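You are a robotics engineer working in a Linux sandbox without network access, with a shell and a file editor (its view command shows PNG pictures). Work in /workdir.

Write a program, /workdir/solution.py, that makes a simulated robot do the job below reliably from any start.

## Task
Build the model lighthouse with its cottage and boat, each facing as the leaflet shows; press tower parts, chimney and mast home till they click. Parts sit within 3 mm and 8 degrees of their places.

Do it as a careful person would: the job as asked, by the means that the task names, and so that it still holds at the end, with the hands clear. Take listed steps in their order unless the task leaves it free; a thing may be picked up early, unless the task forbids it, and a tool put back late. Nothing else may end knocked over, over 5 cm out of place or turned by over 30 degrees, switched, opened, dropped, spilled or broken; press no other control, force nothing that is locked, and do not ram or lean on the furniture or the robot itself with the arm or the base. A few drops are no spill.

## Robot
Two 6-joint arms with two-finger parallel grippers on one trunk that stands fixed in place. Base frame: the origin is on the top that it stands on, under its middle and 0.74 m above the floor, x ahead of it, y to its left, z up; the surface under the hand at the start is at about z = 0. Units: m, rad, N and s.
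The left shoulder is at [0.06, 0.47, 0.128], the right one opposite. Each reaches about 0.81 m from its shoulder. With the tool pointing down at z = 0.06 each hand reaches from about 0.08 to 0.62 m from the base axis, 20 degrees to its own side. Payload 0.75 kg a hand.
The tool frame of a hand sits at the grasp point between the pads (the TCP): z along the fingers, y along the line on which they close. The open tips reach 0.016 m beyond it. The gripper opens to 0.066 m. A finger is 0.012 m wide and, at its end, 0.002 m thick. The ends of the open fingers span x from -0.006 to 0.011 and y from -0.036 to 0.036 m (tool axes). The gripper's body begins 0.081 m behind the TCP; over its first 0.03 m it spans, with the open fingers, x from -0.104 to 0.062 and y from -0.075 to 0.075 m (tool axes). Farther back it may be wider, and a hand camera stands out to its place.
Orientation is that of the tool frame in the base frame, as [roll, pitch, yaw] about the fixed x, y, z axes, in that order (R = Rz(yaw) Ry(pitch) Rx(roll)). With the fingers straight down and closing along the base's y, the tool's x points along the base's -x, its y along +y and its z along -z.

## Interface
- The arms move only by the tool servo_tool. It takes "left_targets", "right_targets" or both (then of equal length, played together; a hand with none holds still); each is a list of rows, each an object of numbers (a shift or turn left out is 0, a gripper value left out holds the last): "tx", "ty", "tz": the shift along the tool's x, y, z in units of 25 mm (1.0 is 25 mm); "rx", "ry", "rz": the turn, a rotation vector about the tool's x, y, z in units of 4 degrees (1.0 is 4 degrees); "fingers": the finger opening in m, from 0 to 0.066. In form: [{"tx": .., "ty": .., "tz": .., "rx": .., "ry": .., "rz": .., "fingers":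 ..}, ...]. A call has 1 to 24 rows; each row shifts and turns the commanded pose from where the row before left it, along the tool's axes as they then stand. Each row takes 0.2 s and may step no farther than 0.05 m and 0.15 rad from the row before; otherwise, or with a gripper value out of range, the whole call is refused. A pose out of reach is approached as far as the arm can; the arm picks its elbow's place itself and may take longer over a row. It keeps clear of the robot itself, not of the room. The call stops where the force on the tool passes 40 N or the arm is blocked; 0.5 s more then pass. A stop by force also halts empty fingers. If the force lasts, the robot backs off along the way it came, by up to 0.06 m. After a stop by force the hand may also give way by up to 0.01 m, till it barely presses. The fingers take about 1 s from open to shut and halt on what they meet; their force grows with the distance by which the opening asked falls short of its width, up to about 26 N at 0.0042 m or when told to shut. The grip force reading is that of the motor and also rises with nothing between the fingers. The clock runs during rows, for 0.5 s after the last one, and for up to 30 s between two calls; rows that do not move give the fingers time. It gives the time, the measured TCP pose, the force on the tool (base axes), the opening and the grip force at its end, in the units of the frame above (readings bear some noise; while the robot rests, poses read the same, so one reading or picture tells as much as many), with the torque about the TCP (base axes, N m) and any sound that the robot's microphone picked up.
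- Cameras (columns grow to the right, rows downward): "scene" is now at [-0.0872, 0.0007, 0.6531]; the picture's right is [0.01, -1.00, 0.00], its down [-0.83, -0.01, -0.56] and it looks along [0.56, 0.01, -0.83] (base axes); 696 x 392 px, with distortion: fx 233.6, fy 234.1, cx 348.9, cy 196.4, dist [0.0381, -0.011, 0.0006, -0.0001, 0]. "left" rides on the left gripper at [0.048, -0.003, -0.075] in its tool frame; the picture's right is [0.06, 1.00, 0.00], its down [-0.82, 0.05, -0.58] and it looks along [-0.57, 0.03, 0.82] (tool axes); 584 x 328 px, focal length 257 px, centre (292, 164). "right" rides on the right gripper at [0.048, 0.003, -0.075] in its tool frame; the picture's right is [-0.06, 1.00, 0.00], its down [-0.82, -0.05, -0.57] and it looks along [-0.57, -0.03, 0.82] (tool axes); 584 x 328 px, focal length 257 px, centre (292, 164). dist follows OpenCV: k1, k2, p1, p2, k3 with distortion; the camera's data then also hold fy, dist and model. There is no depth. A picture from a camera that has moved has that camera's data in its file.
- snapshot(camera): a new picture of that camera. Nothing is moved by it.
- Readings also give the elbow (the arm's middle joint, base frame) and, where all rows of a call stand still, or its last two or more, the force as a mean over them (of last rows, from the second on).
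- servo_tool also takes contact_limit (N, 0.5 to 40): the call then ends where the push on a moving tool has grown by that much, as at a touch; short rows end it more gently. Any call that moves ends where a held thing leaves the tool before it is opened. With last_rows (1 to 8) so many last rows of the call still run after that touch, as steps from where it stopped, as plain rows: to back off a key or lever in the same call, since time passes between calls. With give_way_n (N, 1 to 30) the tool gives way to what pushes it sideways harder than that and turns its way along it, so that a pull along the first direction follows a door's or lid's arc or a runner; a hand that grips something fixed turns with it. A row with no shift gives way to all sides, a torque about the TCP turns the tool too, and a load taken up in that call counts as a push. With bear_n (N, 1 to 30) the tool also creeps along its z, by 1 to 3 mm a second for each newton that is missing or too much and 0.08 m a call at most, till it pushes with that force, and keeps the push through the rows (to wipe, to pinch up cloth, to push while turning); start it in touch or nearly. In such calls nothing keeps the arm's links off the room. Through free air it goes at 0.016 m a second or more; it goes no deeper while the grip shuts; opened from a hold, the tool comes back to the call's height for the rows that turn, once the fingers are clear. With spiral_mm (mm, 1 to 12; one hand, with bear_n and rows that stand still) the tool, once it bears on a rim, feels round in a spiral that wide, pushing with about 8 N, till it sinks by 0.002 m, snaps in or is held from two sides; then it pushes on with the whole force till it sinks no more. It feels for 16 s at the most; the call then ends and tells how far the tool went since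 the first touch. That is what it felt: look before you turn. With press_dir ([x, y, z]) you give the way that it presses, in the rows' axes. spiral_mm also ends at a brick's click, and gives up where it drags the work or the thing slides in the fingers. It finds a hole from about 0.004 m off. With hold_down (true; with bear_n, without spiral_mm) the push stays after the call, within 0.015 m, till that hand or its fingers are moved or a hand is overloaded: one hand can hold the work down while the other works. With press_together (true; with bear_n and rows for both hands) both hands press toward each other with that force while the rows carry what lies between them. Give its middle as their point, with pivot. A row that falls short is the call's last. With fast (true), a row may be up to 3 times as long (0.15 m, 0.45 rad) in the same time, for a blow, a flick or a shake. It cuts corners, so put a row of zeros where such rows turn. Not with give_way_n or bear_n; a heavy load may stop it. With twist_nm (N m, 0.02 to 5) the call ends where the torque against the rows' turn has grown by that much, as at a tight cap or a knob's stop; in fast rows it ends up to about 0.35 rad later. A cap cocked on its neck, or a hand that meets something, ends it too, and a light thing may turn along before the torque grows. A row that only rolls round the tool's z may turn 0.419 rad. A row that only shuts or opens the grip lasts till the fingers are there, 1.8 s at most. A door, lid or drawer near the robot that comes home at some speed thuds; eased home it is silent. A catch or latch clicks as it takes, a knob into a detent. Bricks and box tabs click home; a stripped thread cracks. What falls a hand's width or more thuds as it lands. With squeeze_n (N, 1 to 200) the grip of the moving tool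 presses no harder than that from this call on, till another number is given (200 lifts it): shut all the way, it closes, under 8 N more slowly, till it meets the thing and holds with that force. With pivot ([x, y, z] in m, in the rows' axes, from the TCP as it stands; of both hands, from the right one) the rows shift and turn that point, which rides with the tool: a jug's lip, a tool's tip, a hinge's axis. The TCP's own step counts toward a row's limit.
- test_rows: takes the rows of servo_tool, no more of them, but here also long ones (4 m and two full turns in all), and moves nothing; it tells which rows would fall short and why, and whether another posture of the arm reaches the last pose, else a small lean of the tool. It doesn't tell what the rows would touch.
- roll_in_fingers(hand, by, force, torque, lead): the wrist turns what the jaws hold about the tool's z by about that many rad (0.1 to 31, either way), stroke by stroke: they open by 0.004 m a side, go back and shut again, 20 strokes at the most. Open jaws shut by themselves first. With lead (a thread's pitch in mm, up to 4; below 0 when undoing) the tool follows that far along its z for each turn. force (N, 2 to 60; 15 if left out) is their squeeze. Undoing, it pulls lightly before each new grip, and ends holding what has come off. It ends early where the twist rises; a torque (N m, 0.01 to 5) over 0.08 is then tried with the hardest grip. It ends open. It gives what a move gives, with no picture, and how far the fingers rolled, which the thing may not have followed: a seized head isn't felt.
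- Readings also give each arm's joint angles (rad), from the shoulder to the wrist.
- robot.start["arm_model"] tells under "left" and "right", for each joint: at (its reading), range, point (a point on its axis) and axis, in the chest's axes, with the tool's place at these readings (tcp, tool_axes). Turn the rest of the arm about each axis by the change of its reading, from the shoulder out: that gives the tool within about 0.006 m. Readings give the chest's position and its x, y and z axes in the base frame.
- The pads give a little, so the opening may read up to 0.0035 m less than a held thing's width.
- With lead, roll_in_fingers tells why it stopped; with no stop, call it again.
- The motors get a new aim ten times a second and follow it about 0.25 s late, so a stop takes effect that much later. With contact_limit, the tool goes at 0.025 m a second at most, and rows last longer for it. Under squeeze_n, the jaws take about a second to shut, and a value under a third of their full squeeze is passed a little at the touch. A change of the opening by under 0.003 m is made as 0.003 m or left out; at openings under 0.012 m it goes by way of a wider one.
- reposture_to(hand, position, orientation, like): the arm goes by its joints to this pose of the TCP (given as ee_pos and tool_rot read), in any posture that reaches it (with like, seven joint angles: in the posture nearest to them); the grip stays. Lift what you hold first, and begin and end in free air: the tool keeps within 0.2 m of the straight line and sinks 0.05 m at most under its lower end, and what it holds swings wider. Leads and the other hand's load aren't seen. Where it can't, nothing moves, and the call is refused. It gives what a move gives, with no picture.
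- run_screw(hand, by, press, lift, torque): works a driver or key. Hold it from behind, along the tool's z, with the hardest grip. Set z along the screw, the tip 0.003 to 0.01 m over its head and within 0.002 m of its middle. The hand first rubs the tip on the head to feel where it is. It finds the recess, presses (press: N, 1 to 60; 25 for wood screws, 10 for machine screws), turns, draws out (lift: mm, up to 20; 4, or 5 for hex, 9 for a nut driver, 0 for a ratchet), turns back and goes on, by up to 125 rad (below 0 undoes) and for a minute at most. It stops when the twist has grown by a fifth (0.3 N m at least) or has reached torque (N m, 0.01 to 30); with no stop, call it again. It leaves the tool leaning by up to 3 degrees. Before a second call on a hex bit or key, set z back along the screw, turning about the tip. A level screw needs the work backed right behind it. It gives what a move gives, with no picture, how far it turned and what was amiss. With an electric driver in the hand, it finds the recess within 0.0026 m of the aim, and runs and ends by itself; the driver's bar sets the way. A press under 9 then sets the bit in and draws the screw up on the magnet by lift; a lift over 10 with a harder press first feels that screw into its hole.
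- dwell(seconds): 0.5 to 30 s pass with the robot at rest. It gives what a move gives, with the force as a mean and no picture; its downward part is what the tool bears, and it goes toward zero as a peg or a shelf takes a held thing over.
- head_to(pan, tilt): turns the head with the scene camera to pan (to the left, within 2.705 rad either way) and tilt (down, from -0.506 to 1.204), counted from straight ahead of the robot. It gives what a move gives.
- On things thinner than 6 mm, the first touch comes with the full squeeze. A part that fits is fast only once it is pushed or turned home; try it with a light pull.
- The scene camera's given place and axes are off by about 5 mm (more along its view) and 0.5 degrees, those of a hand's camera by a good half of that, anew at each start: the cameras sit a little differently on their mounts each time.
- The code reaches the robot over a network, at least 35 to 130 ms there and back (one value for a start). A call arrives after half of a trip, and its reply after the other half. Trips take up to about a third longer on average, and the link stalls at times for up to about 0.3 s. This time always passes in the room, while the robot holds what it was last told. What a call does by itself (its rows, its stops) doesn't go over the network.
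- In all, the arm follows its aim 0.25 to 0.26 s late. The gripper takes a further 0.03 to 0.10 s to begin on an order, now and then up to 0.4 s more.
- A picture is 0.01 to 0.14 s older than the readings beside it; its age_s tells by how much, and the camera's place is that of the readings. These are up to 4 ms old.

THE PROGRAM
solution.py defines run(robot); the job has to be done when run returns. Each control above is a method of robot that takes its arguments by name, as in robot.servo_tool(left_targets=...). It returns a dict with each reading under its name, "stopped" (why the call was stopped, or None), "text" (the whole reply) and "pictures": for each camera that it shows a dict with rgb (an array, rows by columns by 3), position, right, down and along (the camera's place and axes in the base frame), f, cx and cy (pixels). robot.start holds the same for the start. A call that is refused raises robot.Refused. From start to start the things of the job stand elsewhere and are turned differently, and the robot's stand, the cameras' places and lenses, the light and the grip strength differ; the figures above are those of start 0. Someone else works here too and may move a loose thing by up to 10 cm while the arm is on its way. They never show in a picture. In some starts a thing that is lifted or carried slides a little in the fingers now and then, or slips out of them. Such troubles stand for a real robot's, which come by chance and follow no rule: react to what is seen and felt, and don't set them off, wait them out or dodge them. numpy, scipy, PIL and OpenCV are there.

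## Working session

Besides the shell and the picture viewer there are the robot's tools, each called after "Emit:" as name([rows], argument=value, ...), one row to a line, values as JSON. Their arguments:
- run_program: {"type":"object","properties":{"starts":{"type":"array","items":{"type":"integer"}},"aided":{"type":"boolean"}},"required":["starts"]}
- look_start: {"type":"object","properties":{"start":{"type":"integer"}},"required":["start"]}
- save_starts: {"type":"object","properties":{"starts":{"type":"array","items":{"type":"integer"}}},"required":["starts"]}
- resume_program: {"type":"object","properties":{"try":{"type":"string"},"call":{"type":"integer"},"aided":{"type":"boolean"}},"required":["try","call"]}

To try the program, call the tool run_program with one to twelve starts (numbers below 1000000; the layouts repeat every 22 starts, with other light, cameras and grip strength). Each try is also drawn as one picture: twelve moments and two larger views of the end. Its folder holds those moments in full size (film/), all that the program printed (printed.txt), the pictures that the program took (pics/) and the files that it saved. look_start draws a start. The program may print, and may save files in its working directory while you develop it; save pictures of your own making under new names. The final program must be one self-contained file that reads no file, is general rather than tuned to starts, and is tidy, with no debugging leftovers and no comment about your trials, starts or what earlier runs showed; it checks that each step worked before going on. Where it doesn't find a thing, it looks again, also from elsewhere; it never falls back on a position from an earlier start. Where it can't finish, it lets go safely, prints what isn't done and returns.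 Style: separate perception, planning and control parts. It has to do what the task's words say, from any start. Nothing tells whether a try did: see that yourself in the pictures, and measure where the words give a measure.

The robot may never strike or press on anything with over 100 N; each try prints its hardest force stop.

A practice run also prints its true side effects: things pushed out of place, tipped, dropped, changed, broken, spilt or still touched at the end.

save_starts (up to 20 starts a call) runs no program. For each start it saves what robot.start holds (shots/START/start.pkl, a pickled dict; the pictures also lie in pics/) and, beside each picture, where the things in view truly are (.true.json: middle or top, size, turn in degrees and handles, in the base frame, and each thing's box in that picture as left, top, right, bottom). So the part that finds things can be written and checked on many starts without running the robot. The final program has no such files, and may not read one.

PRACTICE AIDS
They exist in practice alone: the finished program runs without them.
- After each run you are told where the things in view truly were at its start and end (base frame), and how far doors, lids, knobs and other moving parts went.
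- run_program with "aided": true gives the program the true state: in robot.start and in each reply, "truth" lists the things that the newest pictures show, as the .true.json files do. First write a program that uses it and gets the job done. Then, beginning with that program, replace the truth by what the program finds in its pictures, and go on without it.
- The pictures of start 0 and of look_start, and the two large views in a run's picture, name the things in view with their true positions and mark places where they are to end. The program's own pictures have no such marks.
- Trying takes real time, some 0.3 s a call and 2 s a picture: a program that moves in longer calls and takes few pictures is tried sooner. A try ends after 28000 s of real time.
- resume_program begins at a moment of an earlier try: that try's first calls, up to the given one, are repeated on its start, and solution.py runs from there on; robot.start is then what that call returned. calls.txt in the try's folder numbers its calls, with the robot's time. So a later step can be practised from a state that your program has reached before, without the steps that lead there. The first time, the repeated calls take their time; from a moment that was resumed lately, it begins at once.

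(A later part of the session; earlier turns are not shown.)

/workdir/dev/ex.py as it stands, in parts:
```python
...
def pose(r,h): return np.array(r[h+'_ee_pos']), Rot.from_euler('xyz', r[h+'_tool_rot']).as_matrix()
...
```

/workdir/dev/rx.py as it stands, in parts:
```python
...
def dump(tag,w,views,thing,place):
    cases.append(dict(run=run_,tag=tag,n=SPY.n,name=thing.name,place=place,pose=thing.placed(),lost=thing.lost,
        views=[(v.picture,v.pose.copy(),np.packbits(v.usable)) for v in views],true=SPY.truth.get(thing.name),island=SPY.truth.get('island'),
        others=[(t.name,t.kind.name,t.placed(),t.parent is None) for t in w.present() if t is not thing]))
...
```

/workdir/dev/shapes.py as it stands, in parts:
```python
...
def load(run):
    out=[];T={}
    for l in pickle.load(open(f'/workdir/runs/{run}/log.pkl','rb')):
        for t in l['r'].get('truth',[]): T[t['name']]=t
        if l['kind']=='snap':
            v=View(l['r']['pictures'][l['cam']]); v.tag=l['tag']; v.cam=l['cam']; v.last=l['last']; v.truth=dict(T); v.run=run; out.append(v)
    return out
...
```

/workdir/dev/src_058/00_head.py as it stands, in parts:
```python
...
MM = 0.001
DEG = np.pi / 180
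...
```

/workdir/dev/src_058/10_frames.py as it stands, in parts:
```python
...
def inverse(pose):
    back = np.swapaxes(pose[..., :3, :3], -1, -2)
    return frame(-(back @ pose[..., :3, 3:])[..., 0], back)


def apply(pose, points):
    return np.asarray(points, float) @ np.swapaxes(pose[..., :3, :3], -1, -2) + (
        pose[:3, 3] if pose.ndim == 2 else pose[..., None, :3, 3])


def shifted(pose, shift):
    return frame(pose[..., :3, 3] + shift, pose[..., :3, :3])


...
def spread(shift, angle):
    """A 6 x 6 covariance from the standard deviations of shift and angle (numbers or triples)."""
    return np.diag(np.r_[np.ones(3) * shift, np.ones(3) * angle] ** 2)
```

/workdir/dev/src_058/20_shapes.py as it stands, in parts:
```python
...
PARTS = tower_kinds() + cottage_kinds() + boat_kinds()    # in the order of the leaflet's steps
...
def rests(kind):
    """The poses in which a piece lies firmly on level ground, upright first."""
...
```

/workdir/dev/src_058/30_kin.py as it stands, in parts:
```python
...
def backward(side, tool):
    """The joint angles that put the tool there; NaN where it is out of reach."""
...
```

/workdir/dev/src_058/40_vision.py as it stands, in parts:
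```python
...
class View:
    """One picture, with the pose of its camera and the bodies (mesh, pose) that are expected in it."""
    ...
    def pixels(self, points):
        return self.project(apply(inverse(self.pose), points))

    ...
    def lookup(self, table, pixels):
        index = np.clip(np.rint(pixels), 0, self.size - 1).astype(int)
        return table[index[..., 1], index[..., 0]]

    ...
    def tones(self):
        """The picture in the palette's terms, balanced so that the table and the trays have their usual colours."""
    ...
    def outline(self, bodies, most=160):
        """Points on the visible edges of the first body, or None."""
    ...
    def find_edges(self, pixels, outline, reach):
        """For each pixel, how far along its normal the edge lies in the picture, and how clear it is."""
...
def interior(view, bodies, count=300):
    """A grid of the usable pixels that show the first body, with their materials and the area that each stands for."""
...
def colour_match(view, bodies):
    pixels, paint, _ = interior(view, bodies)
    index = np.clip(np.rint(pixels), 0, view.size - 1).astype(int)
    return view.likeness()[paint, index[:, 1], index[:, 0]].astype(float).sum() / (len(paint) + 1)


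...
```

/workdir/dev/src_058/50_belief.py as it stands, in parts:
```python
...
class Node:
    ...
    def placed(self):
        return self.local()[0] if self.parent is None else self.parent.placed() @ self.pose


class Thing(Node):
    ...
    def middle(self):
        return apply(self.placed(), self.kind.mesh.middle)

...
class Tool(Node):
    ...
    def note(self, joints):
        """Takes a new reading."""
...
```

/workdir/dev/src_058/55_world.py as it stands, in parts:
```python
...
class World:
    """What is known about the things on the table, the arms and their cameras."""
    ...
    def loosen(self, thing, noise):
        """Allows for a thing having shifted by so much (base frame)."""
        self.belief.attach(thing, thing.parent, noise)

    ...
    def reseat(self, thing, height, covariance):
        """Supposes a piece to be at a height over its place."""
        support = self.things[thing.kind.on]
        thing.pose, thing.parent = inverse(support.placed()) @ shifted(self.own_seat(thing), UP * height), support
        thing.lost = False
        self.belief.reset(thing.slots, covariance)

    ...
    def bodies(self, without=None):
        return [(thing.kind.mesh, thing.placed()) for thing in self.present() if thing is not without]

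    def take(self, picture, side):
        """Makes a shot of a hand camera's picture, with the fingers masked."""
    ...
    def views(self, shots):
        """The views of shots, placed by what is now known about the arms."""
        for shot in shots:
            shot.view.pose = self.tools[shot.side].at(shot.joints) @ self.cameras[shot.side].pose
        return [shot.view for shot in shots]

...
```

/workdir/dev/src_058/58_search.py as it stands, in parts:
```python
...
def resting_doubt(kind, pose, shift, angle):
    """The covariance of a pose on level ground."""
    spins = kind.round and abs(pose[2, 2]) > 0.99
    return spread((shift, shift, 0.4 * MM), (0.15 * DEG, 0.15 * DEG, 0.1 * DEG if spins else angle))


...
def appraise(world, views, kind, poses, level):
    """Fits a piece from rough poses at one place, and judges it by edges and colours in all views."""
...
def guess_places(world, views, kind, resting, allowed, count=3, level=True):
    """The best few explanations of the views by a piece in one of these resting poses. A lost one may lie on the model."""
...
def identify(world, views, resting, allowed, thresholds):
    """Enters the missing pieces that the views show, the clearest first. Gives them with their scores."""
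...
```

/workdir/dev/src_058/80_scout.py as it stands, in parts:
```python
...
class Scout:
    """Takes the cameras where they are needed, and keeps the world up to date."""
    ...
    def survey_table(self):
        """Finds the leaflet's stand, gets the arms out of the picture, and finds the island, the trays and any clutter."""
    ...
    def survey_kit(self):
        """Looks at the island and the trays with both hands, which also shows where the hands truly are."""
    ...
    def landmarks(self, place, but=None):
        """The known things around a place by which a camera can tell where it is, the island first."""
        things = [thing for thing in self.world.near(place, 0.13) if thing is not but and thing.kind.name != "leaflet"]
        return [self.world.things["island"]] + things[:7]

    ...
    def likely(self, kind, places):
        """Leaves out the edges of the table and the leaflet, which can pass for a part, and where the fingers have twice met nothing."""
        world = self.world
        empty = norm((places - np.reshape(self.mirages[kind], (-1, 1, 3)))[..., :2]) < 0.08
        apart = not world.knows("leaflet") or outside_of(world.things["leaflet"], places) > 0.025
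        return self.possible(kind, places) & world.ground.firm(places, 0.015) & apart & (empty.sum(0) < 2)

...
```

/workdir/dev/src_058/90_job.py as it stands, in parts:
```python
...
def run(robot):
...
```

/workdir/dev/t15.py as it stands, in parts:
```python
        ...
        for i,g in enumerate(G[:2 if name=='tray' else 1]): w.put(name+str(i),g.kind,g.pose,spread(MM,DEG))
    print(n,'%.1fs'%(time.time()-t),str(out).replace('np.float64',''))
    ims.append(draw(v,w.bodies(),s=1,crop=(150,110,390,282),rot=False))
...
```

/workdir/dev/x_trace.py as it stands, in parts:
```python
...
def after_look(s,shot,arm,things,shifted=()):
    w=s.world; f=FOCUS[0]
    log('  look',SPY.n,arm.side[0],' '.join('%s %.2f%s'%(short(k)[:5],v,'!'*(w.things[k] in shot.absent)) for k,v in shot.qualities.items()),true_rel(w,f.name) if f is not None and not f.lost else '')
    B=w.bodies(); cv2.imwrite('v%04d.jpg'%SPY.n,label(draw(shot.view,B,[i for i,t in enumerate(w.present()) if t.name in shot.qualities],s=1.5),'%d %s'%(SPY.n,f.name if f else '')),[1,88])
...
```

```bash
cd /workdir && export OMP_NUM_THREADS=1 OPENBLAS_NUM_THREADS=1; diff dev/src_056/20_shapes.py src/20_shapes.py; sed -n 5,36p src/20_shapes.py; sed -n 125,257p src/40_vision.py; sed -n 282,328p src/40_vision.py; cat dev/t113.py; python3 -c "
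import json
for t in json.load(open('shots/198/pics/000_scene.true.json')):
    if 'tray' in str(t) or 'leaf' in str(t): print(t)"
```

```text
10c10
<     "glass": (0, -0.02, 5.05, 0.04, 0.05, 0.17), "yellow": (0.26, -1.2, 4.4, 0.07, 0.45, 0.45),
---
>     "glass": (0, -0.02, 4.97, 0.035, 0.04, 0.18), "yellow": (0.26, -1.2, 4.4, 0.07, 0.45, 0.45),
PALETTE = {    # logarithms of red / green, blue / green and brightness: their means, then their deviations
    "none": (0, 0, 4.4, 0.7, 0.6, 0.9),
    "table": (0.30, -0.37, 4.58, 0.04, 0.06, 0.25), "tray": (-0.03, 0.03, 4.57, 0.035, 0.03, 0.22),
    "white": (0.08, -0.10, 4.93, 0.05, 0.06, 0.3), "wood": (0.15, -0.19, 5.0, 0.05, 0.07, 0.3),
    "red": (1.4, -0.5, 3.6, 0.5, 0.3, 0.55), "black": (0, 0.02, 3.6, 0.07, 0.07, 0.33),
    "glass": (0, -0.02, 4.97, 0.035, 0.04, 0.18), "yellow": (0.26, -1.2, 4.4, 0.07, 0.45, 0.45),
    "brass": (0.31, -1.0, 4.2, 0.1, 0.35, 0.4), "slate": (0.02, -0.01, 4.05, 0.06, 0.05, 0.3),
    "teal": (-0.8, 0, 3.8, 0.4, 0.06, 0.35), "brown": (0.36, -0.3, 3.6, 0.12, 0.15, 0.35),
    "clay": (0.68, -0.75, 4.25, 0.12, 0.28, 0.38), "navy": (-0.2, 0.22, 3.7, 0.18, 0.14, 0.38),
    "sea": (-0.49, 0.18, 4.5, 0.14, 0.05, 0.25), "rock": (0.12, -0.17, 4.68, 0.035, 0.04, 0.2),
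    "stone": (0.08, -0.09, 4.98, 0.04, 0.04, 0.2), "card": (0.07, -0.11, 4.75, 0.05, 0.07, 0.4)}
MATERIALS = tuple(PALETTE)
PANE = MATERIALS.index("navy")


def loft(rings, materials):
    """A surface through rings of equally many points, as corners, triangles and their materials."""
    count = len(rings[0])
    if isinstance(materials, str):
        materials = [materials] * (len(rings) - 1)
    a = (np.arange(len(materials))[:, None] * count + np.arange(count)).ravel()
    b = a - a % count + (a + 1) % count
    paint = np.repeat([MATERIALS.index(name) for name in materials], count)
    return np.vstack(rings), np.r_[np.c_[a, b, b + count], np.c_[a, b + count, a + count]], np.r_[paint, paint]


def level(outline, z):
    return np.c_[np.asarray(outline, float), np.full(len(outline), z)]


def lathe(profile, materials, at=(0, 0), count=36):
    angles = np.arange(count) * 2 * np.pi / count
    def outline(self, bodies, most=160):
        """Points on the visible edges of the first body, or None."""
        mesh, pose = bodies[0]
        relative = inverse(self.pose) @ pose
        corners = apply(relative, mesh.corners)
        squareness = -(mesh.normals @ relative[:3, :3].T * unit(corners[mesh.faces[:, 0]])).sum(1)
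        facing = (squareness > GLANCING * (mesh.paint == PANE))[mesh.sides]
        shown = np.flatnonzero(((facing[:, 0] != facing[:, 1]) | (mesh.crease & (facing[:, 0] | mesh.clear)))
                               & (corners[mesh.edges][..., 2].max(1) > 0.02))
        if not len(shown):
            return None
        start, end = corners[mesh.edges[shown].T]
        lengths = norm(np.cross(unit(start), unit(end))) * self.focal
        total = np.r_[0, np.cumsum(lengths)]
        gap = np.clip(total[-1] / most / 1.5, 1.5, 9)
        marks = np.arange(gap / 2, total[-1], gap)
        edge = np.searchsorted(total, marks) - 1
        points = start[edge] + (end - start)[edge] * ((marks - total[edge]) / lengths[edge])[:, None]
        inside = (points[:, 2] > 0.02) & self.lookup(self.usable, self.project(points))
        points, edge = points[inside], edge[inside]
        pixels = self.project(points)
        normals = unit(self.project(points + unit(end - start)[edge] * 1e-4) - pixels)[:, ::-1] * (-1, 1)
        depth, which, paint = (found.reshape(3, -1) for found in self.cast(
            bodies, np.vstack([pixels, pixels - 1.2 * normals, pixels + 1.2 * normals])))
        sharp = (np.abs(depth[1] - depth[2]) > 0.006) | facing[shown[edge]].all(1)
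        distinct = (paint[1] != paint[2]) | (sharp & (not mesh.soft))
        keep = (depth[0] > points[:, 2] - 0.0008) & (which[1:] == 0).any(0) & distinct
        if mesh.clear:
            keep = self.cast(bodies[1:], pixels)[0] > points[:, 2] - 0.0008
        keep[keep] = ~repeats(pixels[keep], normals[keep], gap)
        if keep.sum() < 8:
            return None
        off = np.abs(depth[1:] - points[:, 2])
        flip = (which[1] != 0) | ((which[2] == 0) & (off[1] < off[0]))
        return Outline(apply(inverse(relative), points[keep]), np.where(flip[:, None], -normals, normals)[keep],
                       mesh.turned[shown[edge]][keep], gap * keep.sum() / total[-1] * (1 + 2 * mesh.soft), gap)

    def find_edges(self, pixels, outline, reach):
        """For each pixel, how far along its normal the edge lies in the picture, and how clear it is."""
        steps = np.arange(-reach - 1, reach + 1.01, 0.5)
        line = pixels[:, None] + outline.normals[:, None] * steps[:, None]
        along = outline.normals[:, None, ::-1] * (1, -1)
        colours = (self.colours(line) + self.colours(line + along) + self.colours(line - along)) / 3
        strength = contrast(colours[:, 2:] - colours[:, :-2], colours[:, 1:-1])
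        peak = ((strength[:, 1:-1] >= strength[:, :-2]) & (strength[:, 1:-1] > strength[:, 2:])
                & self.lookup(self.usable, line[:, 2:-2]))
        steps = steps[2:-2]
        merit = peak * np.tanh(strength[:, 1:-1] / 0.25) * np.exp(-0.5 * (steps / (0.7 * reach)) ** 2)
        best, rows = merit.argmax(1), np.arange(len(pixels))
        before, top, after = (strength[rows, best + k] for k in range(3))
        offsets = steps[best] + 0.25 * (before - after) / np.minimum(before - 2 * top + after, -1e-6)
        weights = (merit.max(1) > 0) * np.clip((top - 0.03) / 0.1, 0, 1)
        return np.where(weights > 0, offsets, 0), weights

    def sensitivity(self, pose, outline, direction=None):
        """How far an outline's pixels move along their normals, or a given direction, when the body's pose is nudged."""
        normals = outline.normals if direction is None else np.tile(direction, (len(outline.points), 1))
        arms, axis = outline.points @ pose[:3, :3].T, pose[:3, 2]
        seen = apply(inverse(self.pose), arms + pose[:3, 3])
        push = np.c_[normals, -(normals * seen[:, :2]).sum(1) / seen[:, 2]] * self.focal / seen[:, 2:]
        push = push @ self.pose[:3, :3].T
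        twist = np.cross(arms, push)
        return np.c_[push, twist - np.outer(twist @ axis * outline.turned, axis)]

    def bias(self, mesh, pose, outline):
        """The covariance of the error that all edges of one fit share, as they are blurred and drawn roughly."""
        middle = apply(pose, outline.points).mean(0)
        sight = middle - self.pose[:3, 3]
        distance, size = norm(sight), norm(outline.points - outline.points.mean(0)).mean()
        slip = 0.2 * distance / self.focal + (1 if mesh.soft else 0.1) * MM
        covariance = spread(slip, slip / size)
        covariance[:3, :3] += np.outer(sight, sight) * (slip / size) ** 2
        back = lever(pose[:3, 3] - middle)
        return back @ covariance @ back.T


def likelihood(tones, material):
    """How likely tones are for a material (an index, or one for each tone); the tails are heavy."""
    entry = np.array(list(PALETTE.values()), "f4")[material]
    distance = (((tones - entry[..., :3]) / entry[..., 3:]) ** 2).sum(-1)
    return (1 + distance / 8) ** -5.5 / entry[..., 3:].prod(-1)


def in_workspace(points):
    return (np.abs(points[..., :2] - WORKSPACE[0]) < WORKSPACE[1]).all(-1)


def ground_grid(step):
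    (x, y), (depth, width) = WORKSPACE
    return np.mgrid[x - depth:x + depth:step, y - width:y + width:step, 0:1].reshape(3, -1).T


def repeats(pixels, normals, gap):
    """Which points of an outline lie on a stretch of edge that an earlier point stands for."""
    offsets = pixels[:, None] - pixels
    across = np.abs((offsets * normals).sum(-1))
    along = np.abs((offsets * normals[:, ::-1] * (1, -1)).sum(-1))
    return np.tril((across < 1.5) & (along < 0.55 * gap) & (np.abs(normals @ normals.T) > 0.9), -1).any(1)


def contrast(change, colour):
    """The size of a change of colour relative to the brightness; a change of hue counts more than one of shade."""
    shade = (change * unit(colour + 12)).sum(-1) ** 2
    return np.sqrt(0.5 * shade + 4 * np.maximum((change ** 2).sum(-1) - shade, 0)) / (colour.mean(-1) + 30)


@dataclass
class Outline:
    points: np.ndarray      # in the body's frame
    normals: np.ndarray     # in the picture, outward
    turned: np.ndarray      # whether a point's edge stays where it is when the body turns about its axis
    share: float            # how much of the body's edges is in sight
    gap: float              # pixels from point to point


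@dataclass
class Fit:
    pose: np.ndarray
    information: np.ndarray
    quality: float
    outline: Outline


def interior(view, bodies, count=300):
    """A grid of the usable pixels that show the first body, with their materials and the area that each stands for."""
    box = view.pixels(apply(bodies[0][1], bodies[0][0].hull))
    low, high = np.clip(box.min(0), 0, view.size), np.clip(box.max(0), 0, view.size)
    step = max(np.sqrt(np.prod(high - low) / count), 1)
    pixels = np.mgrid[low[0]:high[0]:step, low[1]:high[1]:step].reshape(2, -1).T
    pixels = pixels[view.lookup(view.usable, pixels)]
    _, which, paint = view.cast(bodies, pixels)
    return pixels[which == 0], paint[which == 0], step ** 2

            information = matrix.T @ (matrix * weights[:, None])
            pose = nudge(pose, np.linalg.solve(information + stiffness,
                                               matrix.T @ (weights * misses) + stiffness @ difference(expected, pose)))
    quality = np.mean(clear * np.exp(-0.5 * (misses / 0.9) ** 2)) / (SHOWING_THROUGH if mesh.clear else 1)
    return Fit(pose, information, float(quality), outline)


def slide(view, pose, outline, prior, span):
    """Slides the outline over the picture; gives the best score and the pose that goes with it."""
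    pick = np.linspace(0, len(outline.points) - 1, min(len(outline.points), 70)).astype(int)
    points, normals = outline.points[pick], outline.normals[pick]
    pixels = view.pixels(apply(pose, points))
    matrices = [view.sensitivity(pose, outline, axis)[pick] for axis in np.eye(2)]
    mean = np.array([matrix.mean(0) for matrix in matrices])
    blur = mean @ prior @ mean.T + np.eye(2)
    marks = np.arange(-span, span + 1, 2 if span > 12 else 1)
    shifts = np.stack(np.meshgrid(marks, marks), -1).reshape(-1, 2)
    distance = (shifts @ np.linalg.inv(blur) * shifts).sum(1)
    shifts, distance = shifts[distance < 16], distance[distance < 16]
    index = np.clip(np.rint(pixels).astype(int) + shifts[:, None], 0, view.size - 1)
    direction = np.rint(np.arctan2(normals[:, 1], normals[:, 0]) * 8 / np.pi).astype(int) % 8
    scores = view.slopes()[index[..., 1], index[..., 0], direction].mean(1) - 0.004 * distance
    best, matrix = scores.argmax(), np.vstack(matrices)
    step = np.linalg.solve(matrix.T @ matrix + np.linalg.inv(prior), matrix.T @ np.repeat(shifts[best], len(points)))
    return scores[best], nudge(pose, step)


def register(view, bodies, prior, outline):
    """Fits the first body, searching as widely as the prior asks."""
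    mesh, expected = bodies[0]
    matrix = view.sensitivity(expected, outline)
    doubt = np.sqrt(np.percentile((matrix @ prior * matrix).sum(1), 90))
    if doubt < 1.8:
        return refine(view, bodies, expected, prior)
    moves = np.array([view.sensitivity(expected, outline, axis) for axis in np.eye(2)])
    root = np.linalg.cholesky(prior)
    _, sizes, modes = np.linalg.svd((moves - moves.mean(1, keepdims=True)).reshape(-1, 6) @ root, full_matrices=False)
    counts = np.minimum(np.rint(sizes[:2] / np.sqrt(len(matrix)) / 1.5), 4).astype(int)
    trials = []
    for a in np.linspace(-2, 2, 2 * counts[0] + 1) * (counts[0] > 0):
        for b in np.linspace(-2, 2, 2 * counts[1] + 1) * (counts[1] > 0):
            if a * a + b * b < 6:
                pose = nudge(expected, root @ (a * modes[0] + b * modes[1]))
                trials.append(slide(view, pose, outline, prior, int(min(3.5 * doubt + 2, 70))))
    trials.sort(key=lambda trial: -trial[0])
    fits = [refine(view, [(mesh, pose)] + list(bodies[1:]), expected, prior) for _, pose in trials[:3] + [(0, expected)]]
    return max(filter(None, fits), key=lambda fit: fit.quality - 0.01 * surprise(difference(fit.pose, expected), prior), default=None)
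exec(open('/workdir/dev/lib.py').read())
exec(os.environ.get('X',''))
for f in sys.argv[1:]:
    w,shots=Upk(open(f,'rb')).load(); n=int(f.split('start')[1][:-4]); t0=time.time()
    T=json.load(open('/workdir/shots/%d/pics/000_scene.true.json'%(n%22))); T=T if isinstance(T,list) else T['things']
    T={TRUE[t['name']]:np.array(t['centre']) for t in T if t['name'] in TRUE}
    sc=Scout(None,w,None); views=w.views(shots)
    r=identify(w,views,first_rests,sc.likely,(.55,.4)); out=''
    for k in PARTS:
        if not w.knows(k.name): out+=' MISSING '+k.name
        else:
            t=w.things[k.name]
            if k.name in T and norm(t.middle()-T[k.name])>.015: out+=' WRONG %s %s'%(k.name,t.middle().round(2))
            if r[t]<.55 or k.name=='glass': out+=' %s %.2f'%(k.name,r[t])
    if w.knows('glass'):
        g=w.things['glass']; tn=[np.median(v.lookup(v.tones(),px),0) for v in views[-2:] for px in [interior(v,[(g.kind.mesh,g.placed())]+w.bodies(g))[0]] if len(px)>20]
        out+=' tone '+' '.join(str(x.round(2)) for x in tn)
    print(f[8:-4],'%.0fs'%(time.time()-t0),out,flush=True)
```

```bash
cd /workdir && export OMP_NUM_THREADS=1 OPENBLAS_NUM_THREADS=1; cat dev/lib.py | cut -c1-200; cat > dev/pr.py <<'EOF'
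"""picture replay of a plain run: helpers"""
exec(open('/workdir/dev/lib.py').read())
import pickle,glob,json
def pictures(run):
    out=[]
    for f in sorted(glob.glob(f'/workdir/runs/{run}/pics/*.json'),key=lambda f:int(os.path.basename(f).split('_')[0])):
        n,cam=os.path.basename(f)[:-5].split('_')
        if int(n): out.append((int(n),cam,f))
    return out
def load(f):
    p=json.load(open(f)); p['rgb']=cv2.imread(f[:-5]+'.png')[...,::-1].copy(); return p
class PArm:
    def __init__(s,sc,side): s.sc,s.side,s.tool=sc,side,sc.world.tools[side]
    def shoot(s):
        n,cam,f=s.sc.P[s.sc.i]; s.sc.i+=1; s.sc.n=n; w=s.sc.world; p=load(f); assert cam==s.side
        w.tools[cam].note(backward(cam,View(p).pose@inverse(w.mounts[cam]))); return w.take(p,cam)
class PScout(Scout):
    def __init__(s,run):
        st=pickle.load(open('/workdir/shots/%s/start.pkl'%run.split('start')[1],'rb')); Scout.__init__(s,None,World(st),None); s.P=pictures(run); s.i=0; s.verbose=True
    def park(s,side): pass
    def seek(s,n): s.i=[p[0] for p in s.P].index(n)
    def overview(s,*a):
        n,cam,f=s.P[s.i]; assert cam=='scene',n; s.i+=1; return View(load(f))
    def visit(s,*a): return PArm(s,s.P[s.i][1])
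    def look(s,arm,things,shifted=()):
        shot=Scout.look(s,arm,things,shifted)
        if s.verbose: print('look',s.n,arm.side[0],' '.join('%s %.2f%s'%(k[:8],v,'!'*(s.world.things[k] in shot.absent)) for k,v in shot.qualities.items()),flush=True)
        return shot
EOF
cat > dev/t120.py <<'EOF'
exec(open('/workdir/dev/pr.py').read())
run_=sys.argv[1]; sc=PScout(run_); w=sc.world
sc.survey_table(); shots=sc.survey_kit()
Pk(open('/tmp/sv/%s.pkl'%run_,'wb')).dump((w,shots))
r=identify(w,w.views(shots),first_rests,sc.likely,(.55,.4))
print({t.name:(round(v,2),t.middle().round(3).tolist()) for t,v in r.items()})
Pk(open('/tmp/w_%s.pkl'%run_,'wb')).dump(w); print([p[:2] for p in sc.P[sc.i:sc.i+12]])
EOF
python3 dev/t120.py 059_start198 > /tmp/o1.txt 2>&1 & python3 dev/t120.py 059_start208 > /tmp/o2.txt 2>&1; wait; cat /tmp/o1.txt /tmp/o2.txt | sed 's/np.float64//g'
```

```text
"""loads src/*.py for offline work"""
import sys,glob,pickle,json,time,os
for _f in sorted(glob.glob('/workdir/src/*.py')): exec(compile(open(_f).read(),_f,'exec'))
exec(compile(open('/workdir/dev/aid.py').read(),'/workdir/dev/aid.py','exec'))
class Upk(pickle.Unpickler):
    def persistent_load(s,p):
        a,b=p.split(':'); return KINDS[b] if a=='kind' else None if a=='robot' else globals()[b]
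def ck(run,n):
    f=min(glob.glob(f'/workdir/runs/{run}/ck*.pkl'),key=lambda f:abs(int(f[-8:-4])-n)); return Upk(open(f,'rb')).load()
def lean_of(T): return np.degrees(np.arctan2(-T[...,2,0],-T[...,2,2]))
def describe(st):
    out=''
    for ph in range(2):
        for side in SIDES:
            c=st.costs[side]; ok=np.isfinite(c)
            if ok.any(): i=c.argmin(); out+=' %s %s n%d best %.0f lean %d az %d%s;'%('chk' if ph else 'ik',side[0],ok.sum(),c[i],lean_of(st.tools[i]),np.degrees(heading(st.tools[i]))+180,'' if st.hold
        if not ph: st.check()
    return out
def plot(w,spots=(),name='/workdir/pics/a.png',s=700):
    g=w.ground; X,Y=np.mgrid[0.9:0.0:-1/s,0.75:-0.75:-1/s]; P=np.c_[X.ravel(),Y.ravel(),0*X.ravel()]
    im=np.where(g.firm(P,0)[:,None],np.where((g.room[g.cells(P)]==0)[:,None],(200,120,120),(200,220,240)),(90,90,90)).reshape(*X.shape,3).astype('u1')
    px=lambda p:np.c_[(0.75-p[:,1])*s,(0.9-p[:,0])*s].astype('i4')
    for t in w.present(): cv2.polylines(im,[cv2.convexHull(px(apply(t.placed(),t.kind.mesh.hull)))],True,(0,0,0),1)
    for sh in SHOULDER.values():
        for r in(.65,.72): cv2.circle(im,tuple(px(sh[None])[0].tolist()),int(r*s),(0,160,0),1)
    for i,p in enumerate(spots): c=tuple(px(p[None])[0].tolist()); cv2.circle(im,c,3,(0,0,255),-1); cv2.putText(im,str(i),c,0,.4,(0,0,255),1)
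    return im
look 16 l island 0.81 first tr 0.91 second t 0.81
look 20 l island 0.82 second t 0.89
look 23 l first tr 0.86 island 0.79 second t 0.79
look 28 l first tr 0.94
look 35 r island 0.82 first tr 0.94 second t 0.93
look 39 r island 0.86 first tr 0.90
look 42 r second t 0.85 island 0.80 first tr 0.92
look 47 r second t 0.93
Traceback (most recent call last):
  File "/workdir/dev/t120.py", line 4, in <module>
    Pk(open('/tmp/sv/%s.pkl'%run_,'wb')).dump((w,shots))
    ^^
NameError: name 'Pk' is not defined. Did you mean: 'ck'?
look 16 l island 0.82 second t 0.89
look 20 l island 0.87 second t 0.83
look 25 l first tr 0.95
look 30 l first tr 0.95 island 0.88 second t 0.91
look 37 r island 0.86 first tr 0.92 second t 0.89
look 41 r island 0.91 first tr 0.95
look 44 r second t 0.86 island 0.89 first tr 0.96
look 49 r second t 0.94
Traceback (most recent call last):
  File "/workdir/dev/t120.py", line 4, in <module>
    Pk(open('/tmp/sv/%s.pkl'%run_,'wb')).dump((w,shots))
    ^^
NameError: name 'Pk' is not defined. Did you mean: 'ck'?
```

```bash
cd /workdir && export OMP_NUM_THREADS=1 OPENBLAS_NUM_THREADS=1; cat >> dev/pr.py <<'EOF'
class Pk(pickle.Pickler):
    def persistent_id(s,o):
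        if isinstance(o,Kind): return 'kind:'+o.name
        if isinstance(o,type) and globals().get(o.__name__) is o and o.__name__ not in('Counter','Rotation'): return 'class:'+o.__name__
EOF
python3 dev/t120.py 059_start198 > /tmp/o1.txt 2>&1 & python3 dev/t120.py 059_start208 > /tmp/o2.txt 2>&1; wait; tail -qn2 /tmp/o1.txt /tmp/o2.txt | sed 's/np.float64//g'; sed -n 1,159p src/50_belief.py
```

```text
{'narrow white ring': ((0.67), [0.644, -0.38, 0.026]), 'wide white ring': ((0.66), [0.638, -0.225, 0.026]), 'chimney': ((0.65), [0.689, 0.089, 0.006]), 'wheelhouse': ((0.64), [0.61, 0.243, 0.014]), 'roof': ((0.64), [0.43, 0.297, 0.023]), 'dome': ((0.64), [0.543, -0.218, 0.024]), 'wide red ring': ((0.63), [0.544, -0.386, 0.026]), 'narrow red ring': ((0.62), [0.539, -0.299, 0.026]), 'boat': ((0.61), [0.533, 0.369, 0.018]), 'foot': ((0.58), [0.447, -0.231, 0.028]), 'gallery': ((0.57), [0.444, -0.386, 0.015]), 'mast': ((0.56), [0.632, 0.209, 0.036]), 'cottage': ((0.64), [0.402, 0.06, 0.018]), 'beacon': ((0.58), [0.646, -0.301, 0.02]), 'glass': ((0.43), [0.443, -0.306, 0.023])}
[(53, 'left'), (58, 'left'), (63, 'left'), (70, 'right'), (75, 'right'), (79, 'right'), (83, 'right'), (87, 'right'), (92, 'right'), (96, 'right'), (100, 'right'), (105, 'right')]
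{'chimney': ((0.82), [0.675, 0.05, 0.006]), 'wide white ring': ((0.8), [0.664, -0.24, 0.026]), 'cottage': ((0.8), [0.411, 0.013, 0.017]), 'dome': ((0.79), [0.568, -0.229, 0.024]), 'roof': ((0.78), [0.582, 0.354, 0.023]), 'narrow white ring': ((0.78), [0.662, -0.396, 0.026]), 'narrow red ring': ((0.76), [0.559, -0.31, 0.026]), 'wide red ring': ((0.76), [0.56, -0.395, 0.026]), 'wheelhouse': ((0.76), [0.557, 0.256, 0.014]), 'mast': ((0.73), [0.628, 0.209, 0.036]), 'boat': ((0.71), [0.625, 0.279, 0.017]), 'foot': ((0.7), [0.472, -0.234, 0.028]), 'gallery': ((0.69), [0.46, -0.391, 0.015]), 'beacon': ((0.63), [0.665, -0.318, 0.02]), 'glass': ((0.79), [0.464, -0.309, 0.023])}
[(56, 'left'), (63, 'right'), (67, 'right'), (75, 'left'), (83, 'right'), (88, 'right'), (94, 'right'), (100, 'right'), (103, 'right'), (107, 'right'), (112, 'right'), (121, 'right')]
# ======================================================================================
# Perception: the joint estimate of arms, cameras and things
# ======================================================================================

class Belief:
    """A Kalman filter over small corrections to everything that is only roughly known."""

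    def __init__(self):
        self.covariance = np.zeros((0, 0))
        self.owners = []

    def enrol(self, owner, covariance):
        """Gives an owner its slots in the state."""
        start = len(self.covariance)
        self.covariance = np.pad(self.covariance, (0, len(covariance)))
        self.owners.append(owner)
        owner.slots = slice(start, start + len(covariance))
        self.reset(owner.slots, covariance)

    def reset(self, slots, covariance):
        self.covariance[slots] = self.covariance[:, slots] = 0
        self.covariance[slots, slots] = covariance

    def locate(self, node):
        """The pose of a node in the base frame, and how it depends on the state."""
        pose, own = node.local()
        matrix = np.zeros((6, len(self.covariance)))
        matrix[:, node.slots] = own
        if node.parent is None:
            return pose, matrix
        above, inherited = self.locate(node.parent)
        axes = above[:3, :3]
        return above @ pose, lever(axes @ pose[:3, 3]) @ inherited + np.kron(np.eye(2), axes) @ matrix

    def relative(self, node, other):
        """The pose of a node, and how its place relative to another depends on the state."""
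        pose, matrix = self.locate(node)
        if other is not None:
            base, base_matrix = self.locate(other)
            matrix = matrix - lever(pose[:3, 3] - base[:3, 3]) @ base_matrix
        return pose, matrix

    def doubt(self, node, other=None):
        matrix = self.relative(node, other)[1]
        return matrix @ self.covariance @ matrix.T

    def absorb(self, matrix, prior, step, information):
        """Takes in a fit that moved a relative pose with this prior by step."""
        gain = np.linalg.solve(prior, matrix @ self.covariance).T
        shrink = prior - np.linalg.inv(np.linalg.inv(prior) + information)
        self.covariance = self.covariance - gain @ shrink @ gain.T
        self.covariance = (self.covariance + self.covariance.T) / 2
        change = gain @ step
        for owner in self.owners:
            owner.correct(change[owner.slots])

    def measure(self, node, other, pose, information):
        """Takes in that a node has this pose, judged from the other node, in the ways that the information covers."""
        now, matrix = self.relative(node, other)
        prior = matrix @ self.covariance @ matrix.T + spread(0.02 * MM, 0.01 * DEG)
        step = np.linalg.solve(np.linalg.inv(prior) + information, information @ difference(pose, now))
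        self.absorb(matrix, prior, step, information)

    def attach(self, node, parent, noise):
        """Hangs a node on another parent where it stands, adding noise given in the base frame."""
        pose, matrix = self.relative(node, parent)
        above = np.eye(4) if parent is None else self.locate(parent)[0]
        back = np.kron(np.eye(2), above[:3, :3].T)
        change = np.eye(len(self.covariance))
        change[node.slots] = back @ matrix
        self.covariance = change @ self.covariance @ change.T
        self.covariance[node.slots, node.slots] += back @ noise @ back.T
        node.parent, node.pose = parent, inverse(above) @ pose


class Node:
    """A rigid frame with a pose in its parent's frame, or in the base frame."""

    def __init__(self, belief, pose, covariance, parent=None):
        self.pose, self.parent = pose, parent
        belief.enrol(self, covariance)

    def local(self):
        return self.pose, np.eye(6)

    def correct(self, change):
        self.pose = nudge(self.pose, change)

    def placed(self):
        return self.local()[0] if self.parent is None else self.parent.placed() @ self.pose


class Thing(Node):
    def __init__(self, belief, name, kind, pose, covariance):
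        super().__init__(belief, pose, covariance)
        self.name, self.kind = name, kind
        self.lost = False        # it isn't where it was
        self.examined = False    # how it lies has been seen from close by
        self.faced = False       # it stood upright then, and it was clear which way it faces
        self.suspect = False     # it was left at its place, but not as it should be
        self.home = False        # it has been seen to sit in its place
        self.clarity = 1.0       # the quality of its last good fit
        self.faintest = POOR_FIT / (1 + kind.mesh.clear)    # a fit that is worse than this means that it isn't there

    def known(self):
        return not self.lost and (not isinstance(self.parent, Thing) or self.parent.known())

    def middle(self):
        return apply(self.placed(), self.kind.mesh.middle)

    def upright(self):
        return self.placed()[2, 2] > 0.97


class Tool(Node):
    """Where an arm's tool truly is: its readings corrected by joint offsets, a shifted and tilted base,
    and a small local error that fades as the arm moves on."""

    PRIOR = np.diag(np.r_[np.array([1.5, 1.2, 1.5, 4.5, 3, 3]) * DEG, [7 * MM] * 3, [0.5 * DEG] * 2] ** 2)
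    LOCAL = spread(0.6 * MM, 0.15 * DEG)

    def __init__(self, belief, side, joints):
        self.belief, self.side, self.joints, self.parent = belief, side, joints, None
        self.errors = np.zeros(17)
        belief.enrol(self, np.pad(self.PRIOR, (0, 6)) + np.pad(self.LOCAL, (11, 0)))

    def correct(self, change):
        self.errors = self.errors + change

    def base(self):
        return nudge(frame(SHOULDER[self.side]), np.r_[self.errors[6:11], 0]) @ frame(-SHOULDER[self.side])

    def links_at(self, joints):
        base = self.base()
        upper, fore, tool = (base @ link for link in links(self.side, joints + self.errors[:6]))
        return upper, fore, frame(tool[..., :3, 3] + self.errors[11:14], cv2.Rodrigues(self.errors[14:])[0] @ tool[..., :3, :3])

    def at(self, joints):
        return self.links_at(joints)[2]

    def joints_for(self, pose):
        """The joint readings at which the tool truly has this pose."""
        pose = frame(pose[..., :3, 3] - self.errors[11:14], cv2.Rodrigues(-self.errors[14:])[0] @ pose[..., :3, :3])
        return backward(self.side, inverse(self.base()) @ pose) - self.errors[:6]

    def local(self):
        pose = self.at(self.joints)
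        return pose, np.c_[jacobian(self.side, self.joints + self.errors[:6]),
                           lever(pose[:3, 3] - SHOULDER[self.side])[:, :5], np.eye(6)]

    def note(self, joints):
        """Takes a new reading."""
        kept = np.exp(-norm((joints - self.joints) * (1, 1, 1, 0.4, 0.6, 0.3)) / 0.4)
        slots, covariance = slice(self.slots.stop - 6, self.slots.stop), self.belief.covariance
        self.joints = joints
        self.errors[11:] *= kept
        covariance[slots] *= kept
        covariance[:, slots] *= kept
        covariance[slots, slots] += (1 - kept ** 2) * self.LOCAL
```

```bash
cd /workdir && export OMP_NUM_THREADS=1 OPENBLAS_NUM_THREADS=1; cat > dev/t121.py <<'EOF'
exec(open('/workdir/dev/pr.py').read())
exec(os.environ.get('X',''))
run_='059_start198'; sc=PScout(run_); w=sc.world=Upk(open('/tmp/w_%s.pkl'%run_,'rb')).load()
for k in PARTS[:7]: t=w.things[k.name]; w.reseat(t,0,spread(.3*MM,.2*DEG)); t.home=True
g=w.things['glass']; g.pose=shifted(g.pose,np.array([.045,-.008,0])); w.loosen(g,resting_doubt(g.kind,g.pose,2*MM,DEG)); S={}; I=[]
for n in (626,631,645,608,611,615):
    sc.seek(n); sh=S[n]=sc.look(sc.visit(),sc.landmarks(g.middle(),g)+[g]); v=sh.view
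    B=[(g.kind.mesh,g.placed())]+w.bodies(g); px=interior(v,B)[0]
    print('   colour %.2f'%colour_match(v,B),np.median(v.lookup(v.tones(),px),0).round(3),'tray',np.median(v.lookup(v.tones(),px+(70,0)),0).round(3),'cast',v.casts[-1].round(2))
    o=v.outline(B); pix=v.pixels(apply(g.placed(),o.points)); off,cl=v.find_edges(pix,o,2)
    c=pix.mean(0).astype(int); r=60; im=cv2.resize(cv2.getRectSubPix(v.image[...,::-1].astype('u1').copy(),(2*r,2*r),(float(c[0])-.5,float(c[1])-.5)),None,fx=4,fy=4,interpolation=cv2.INTER_CUBIC)
    for p,q in zip(pix,cl): cv2.circle(im,tuple(((p-c+r+.5)*4).astype(int).tolist()),1,(0,int(255*q),int(255*(1-q))),-1)
    I.append(im)
cv2.imwrite('/tmp/g.png',np.vstack([np.hstack(I[:3]),np.hstack(I[3:])]))
g.lost=True; Pk(open('/tmp/g198.pkl','wb')).dump((w,S))
for ns in ([626],[626,631],[631,645]):
    G=guess_places(w,w.views([S[n] for n in ns]),g.kind,rests(g.kind),lambda p:sc.likely(g.kind,p)); print(ns,[(round(float(x.score),2),x.pose[:3,3].round(3).tolist(),round(float(x.pose[2,2]))) for x in G[:4]], 'true %.2f'%appraise(w,w.views([S[n] for n in ns]),g.kind,[g.placed()],True).score)
EOF
python3 dev/t121.py
```

```text
look 626 r island 0.83 second t 0.95 dome 0.84 glass 0.31
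   colour 0.32 [-0.018 -0.011  4.615] tray [-0.015  0.015  4.756] cast [ 0.01 -0.    0.43]
look 631 r second t 0.98 glass 0.44
   colour 0.61 [-0.013 -0.007  4.765] tray [-0.036  0.035  4.619] cast [ 0.01 -0.01  0.26]
look 645 r island 0.74 second t 0.98 dome 0.93 glass 0.25
   colour 0.64 [-0.013 -0.006  4.804] tray [-0.033  0.029  4.619] cast [ 0.02 -0.01  0.29]
look 608 r island 0.71 second t 0.90 dome 0.68 glass 0.23
   colour 0.22 [-0.02  -0.004  4.635] tray [-0.025  0.029  4.666] cast [ 0.02 -0.02  0.3 ]
look 611 r island 0.70 second t 0.80 dome 0.50 glass 0.13
   colour 0.20 [-0.019 -0.008  4.61 ] tray [-0.027  0.03   4.648] cast [ 0.02 -0.02  0.42]
look 615 r island 0.63 second t 0.78 dome 0.24! glass 0.13
   colour 0.19 [-0.018 -0.008  4.589] tray [-0.027  0.03   4.598] cast [ 0.02 -0.02  0.44]
[626] [(0.62, [0.48, 0.004, 0.045], 0), (0.3, [0.577, -0.083, 0.032], 0), (0.29, [0.467, -0.082, 0.049], 1), (0.27, [0.449, -0.086, 0.065], 0)] true 0.24
[626, 631] [(0.41, [0.384, -0.626, 0.0], 1), (0.3, [0.577, -0.083, 0.032], 0), (0.29, [0.467, -0.082, 0.049], 1), (0.29, [0.488, -0.314, 0.004], 1)] true 0.29
[631, 645] [(0.48, [0.559, -0.088, 0.032], 0), (0.36, [0.545, -0.107, 0.045], 0), (0.27, [0.488, -0.314, 0.004], 1), (0.16, [0.492, -0.33, 0.02], 0)] true 0.28
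```

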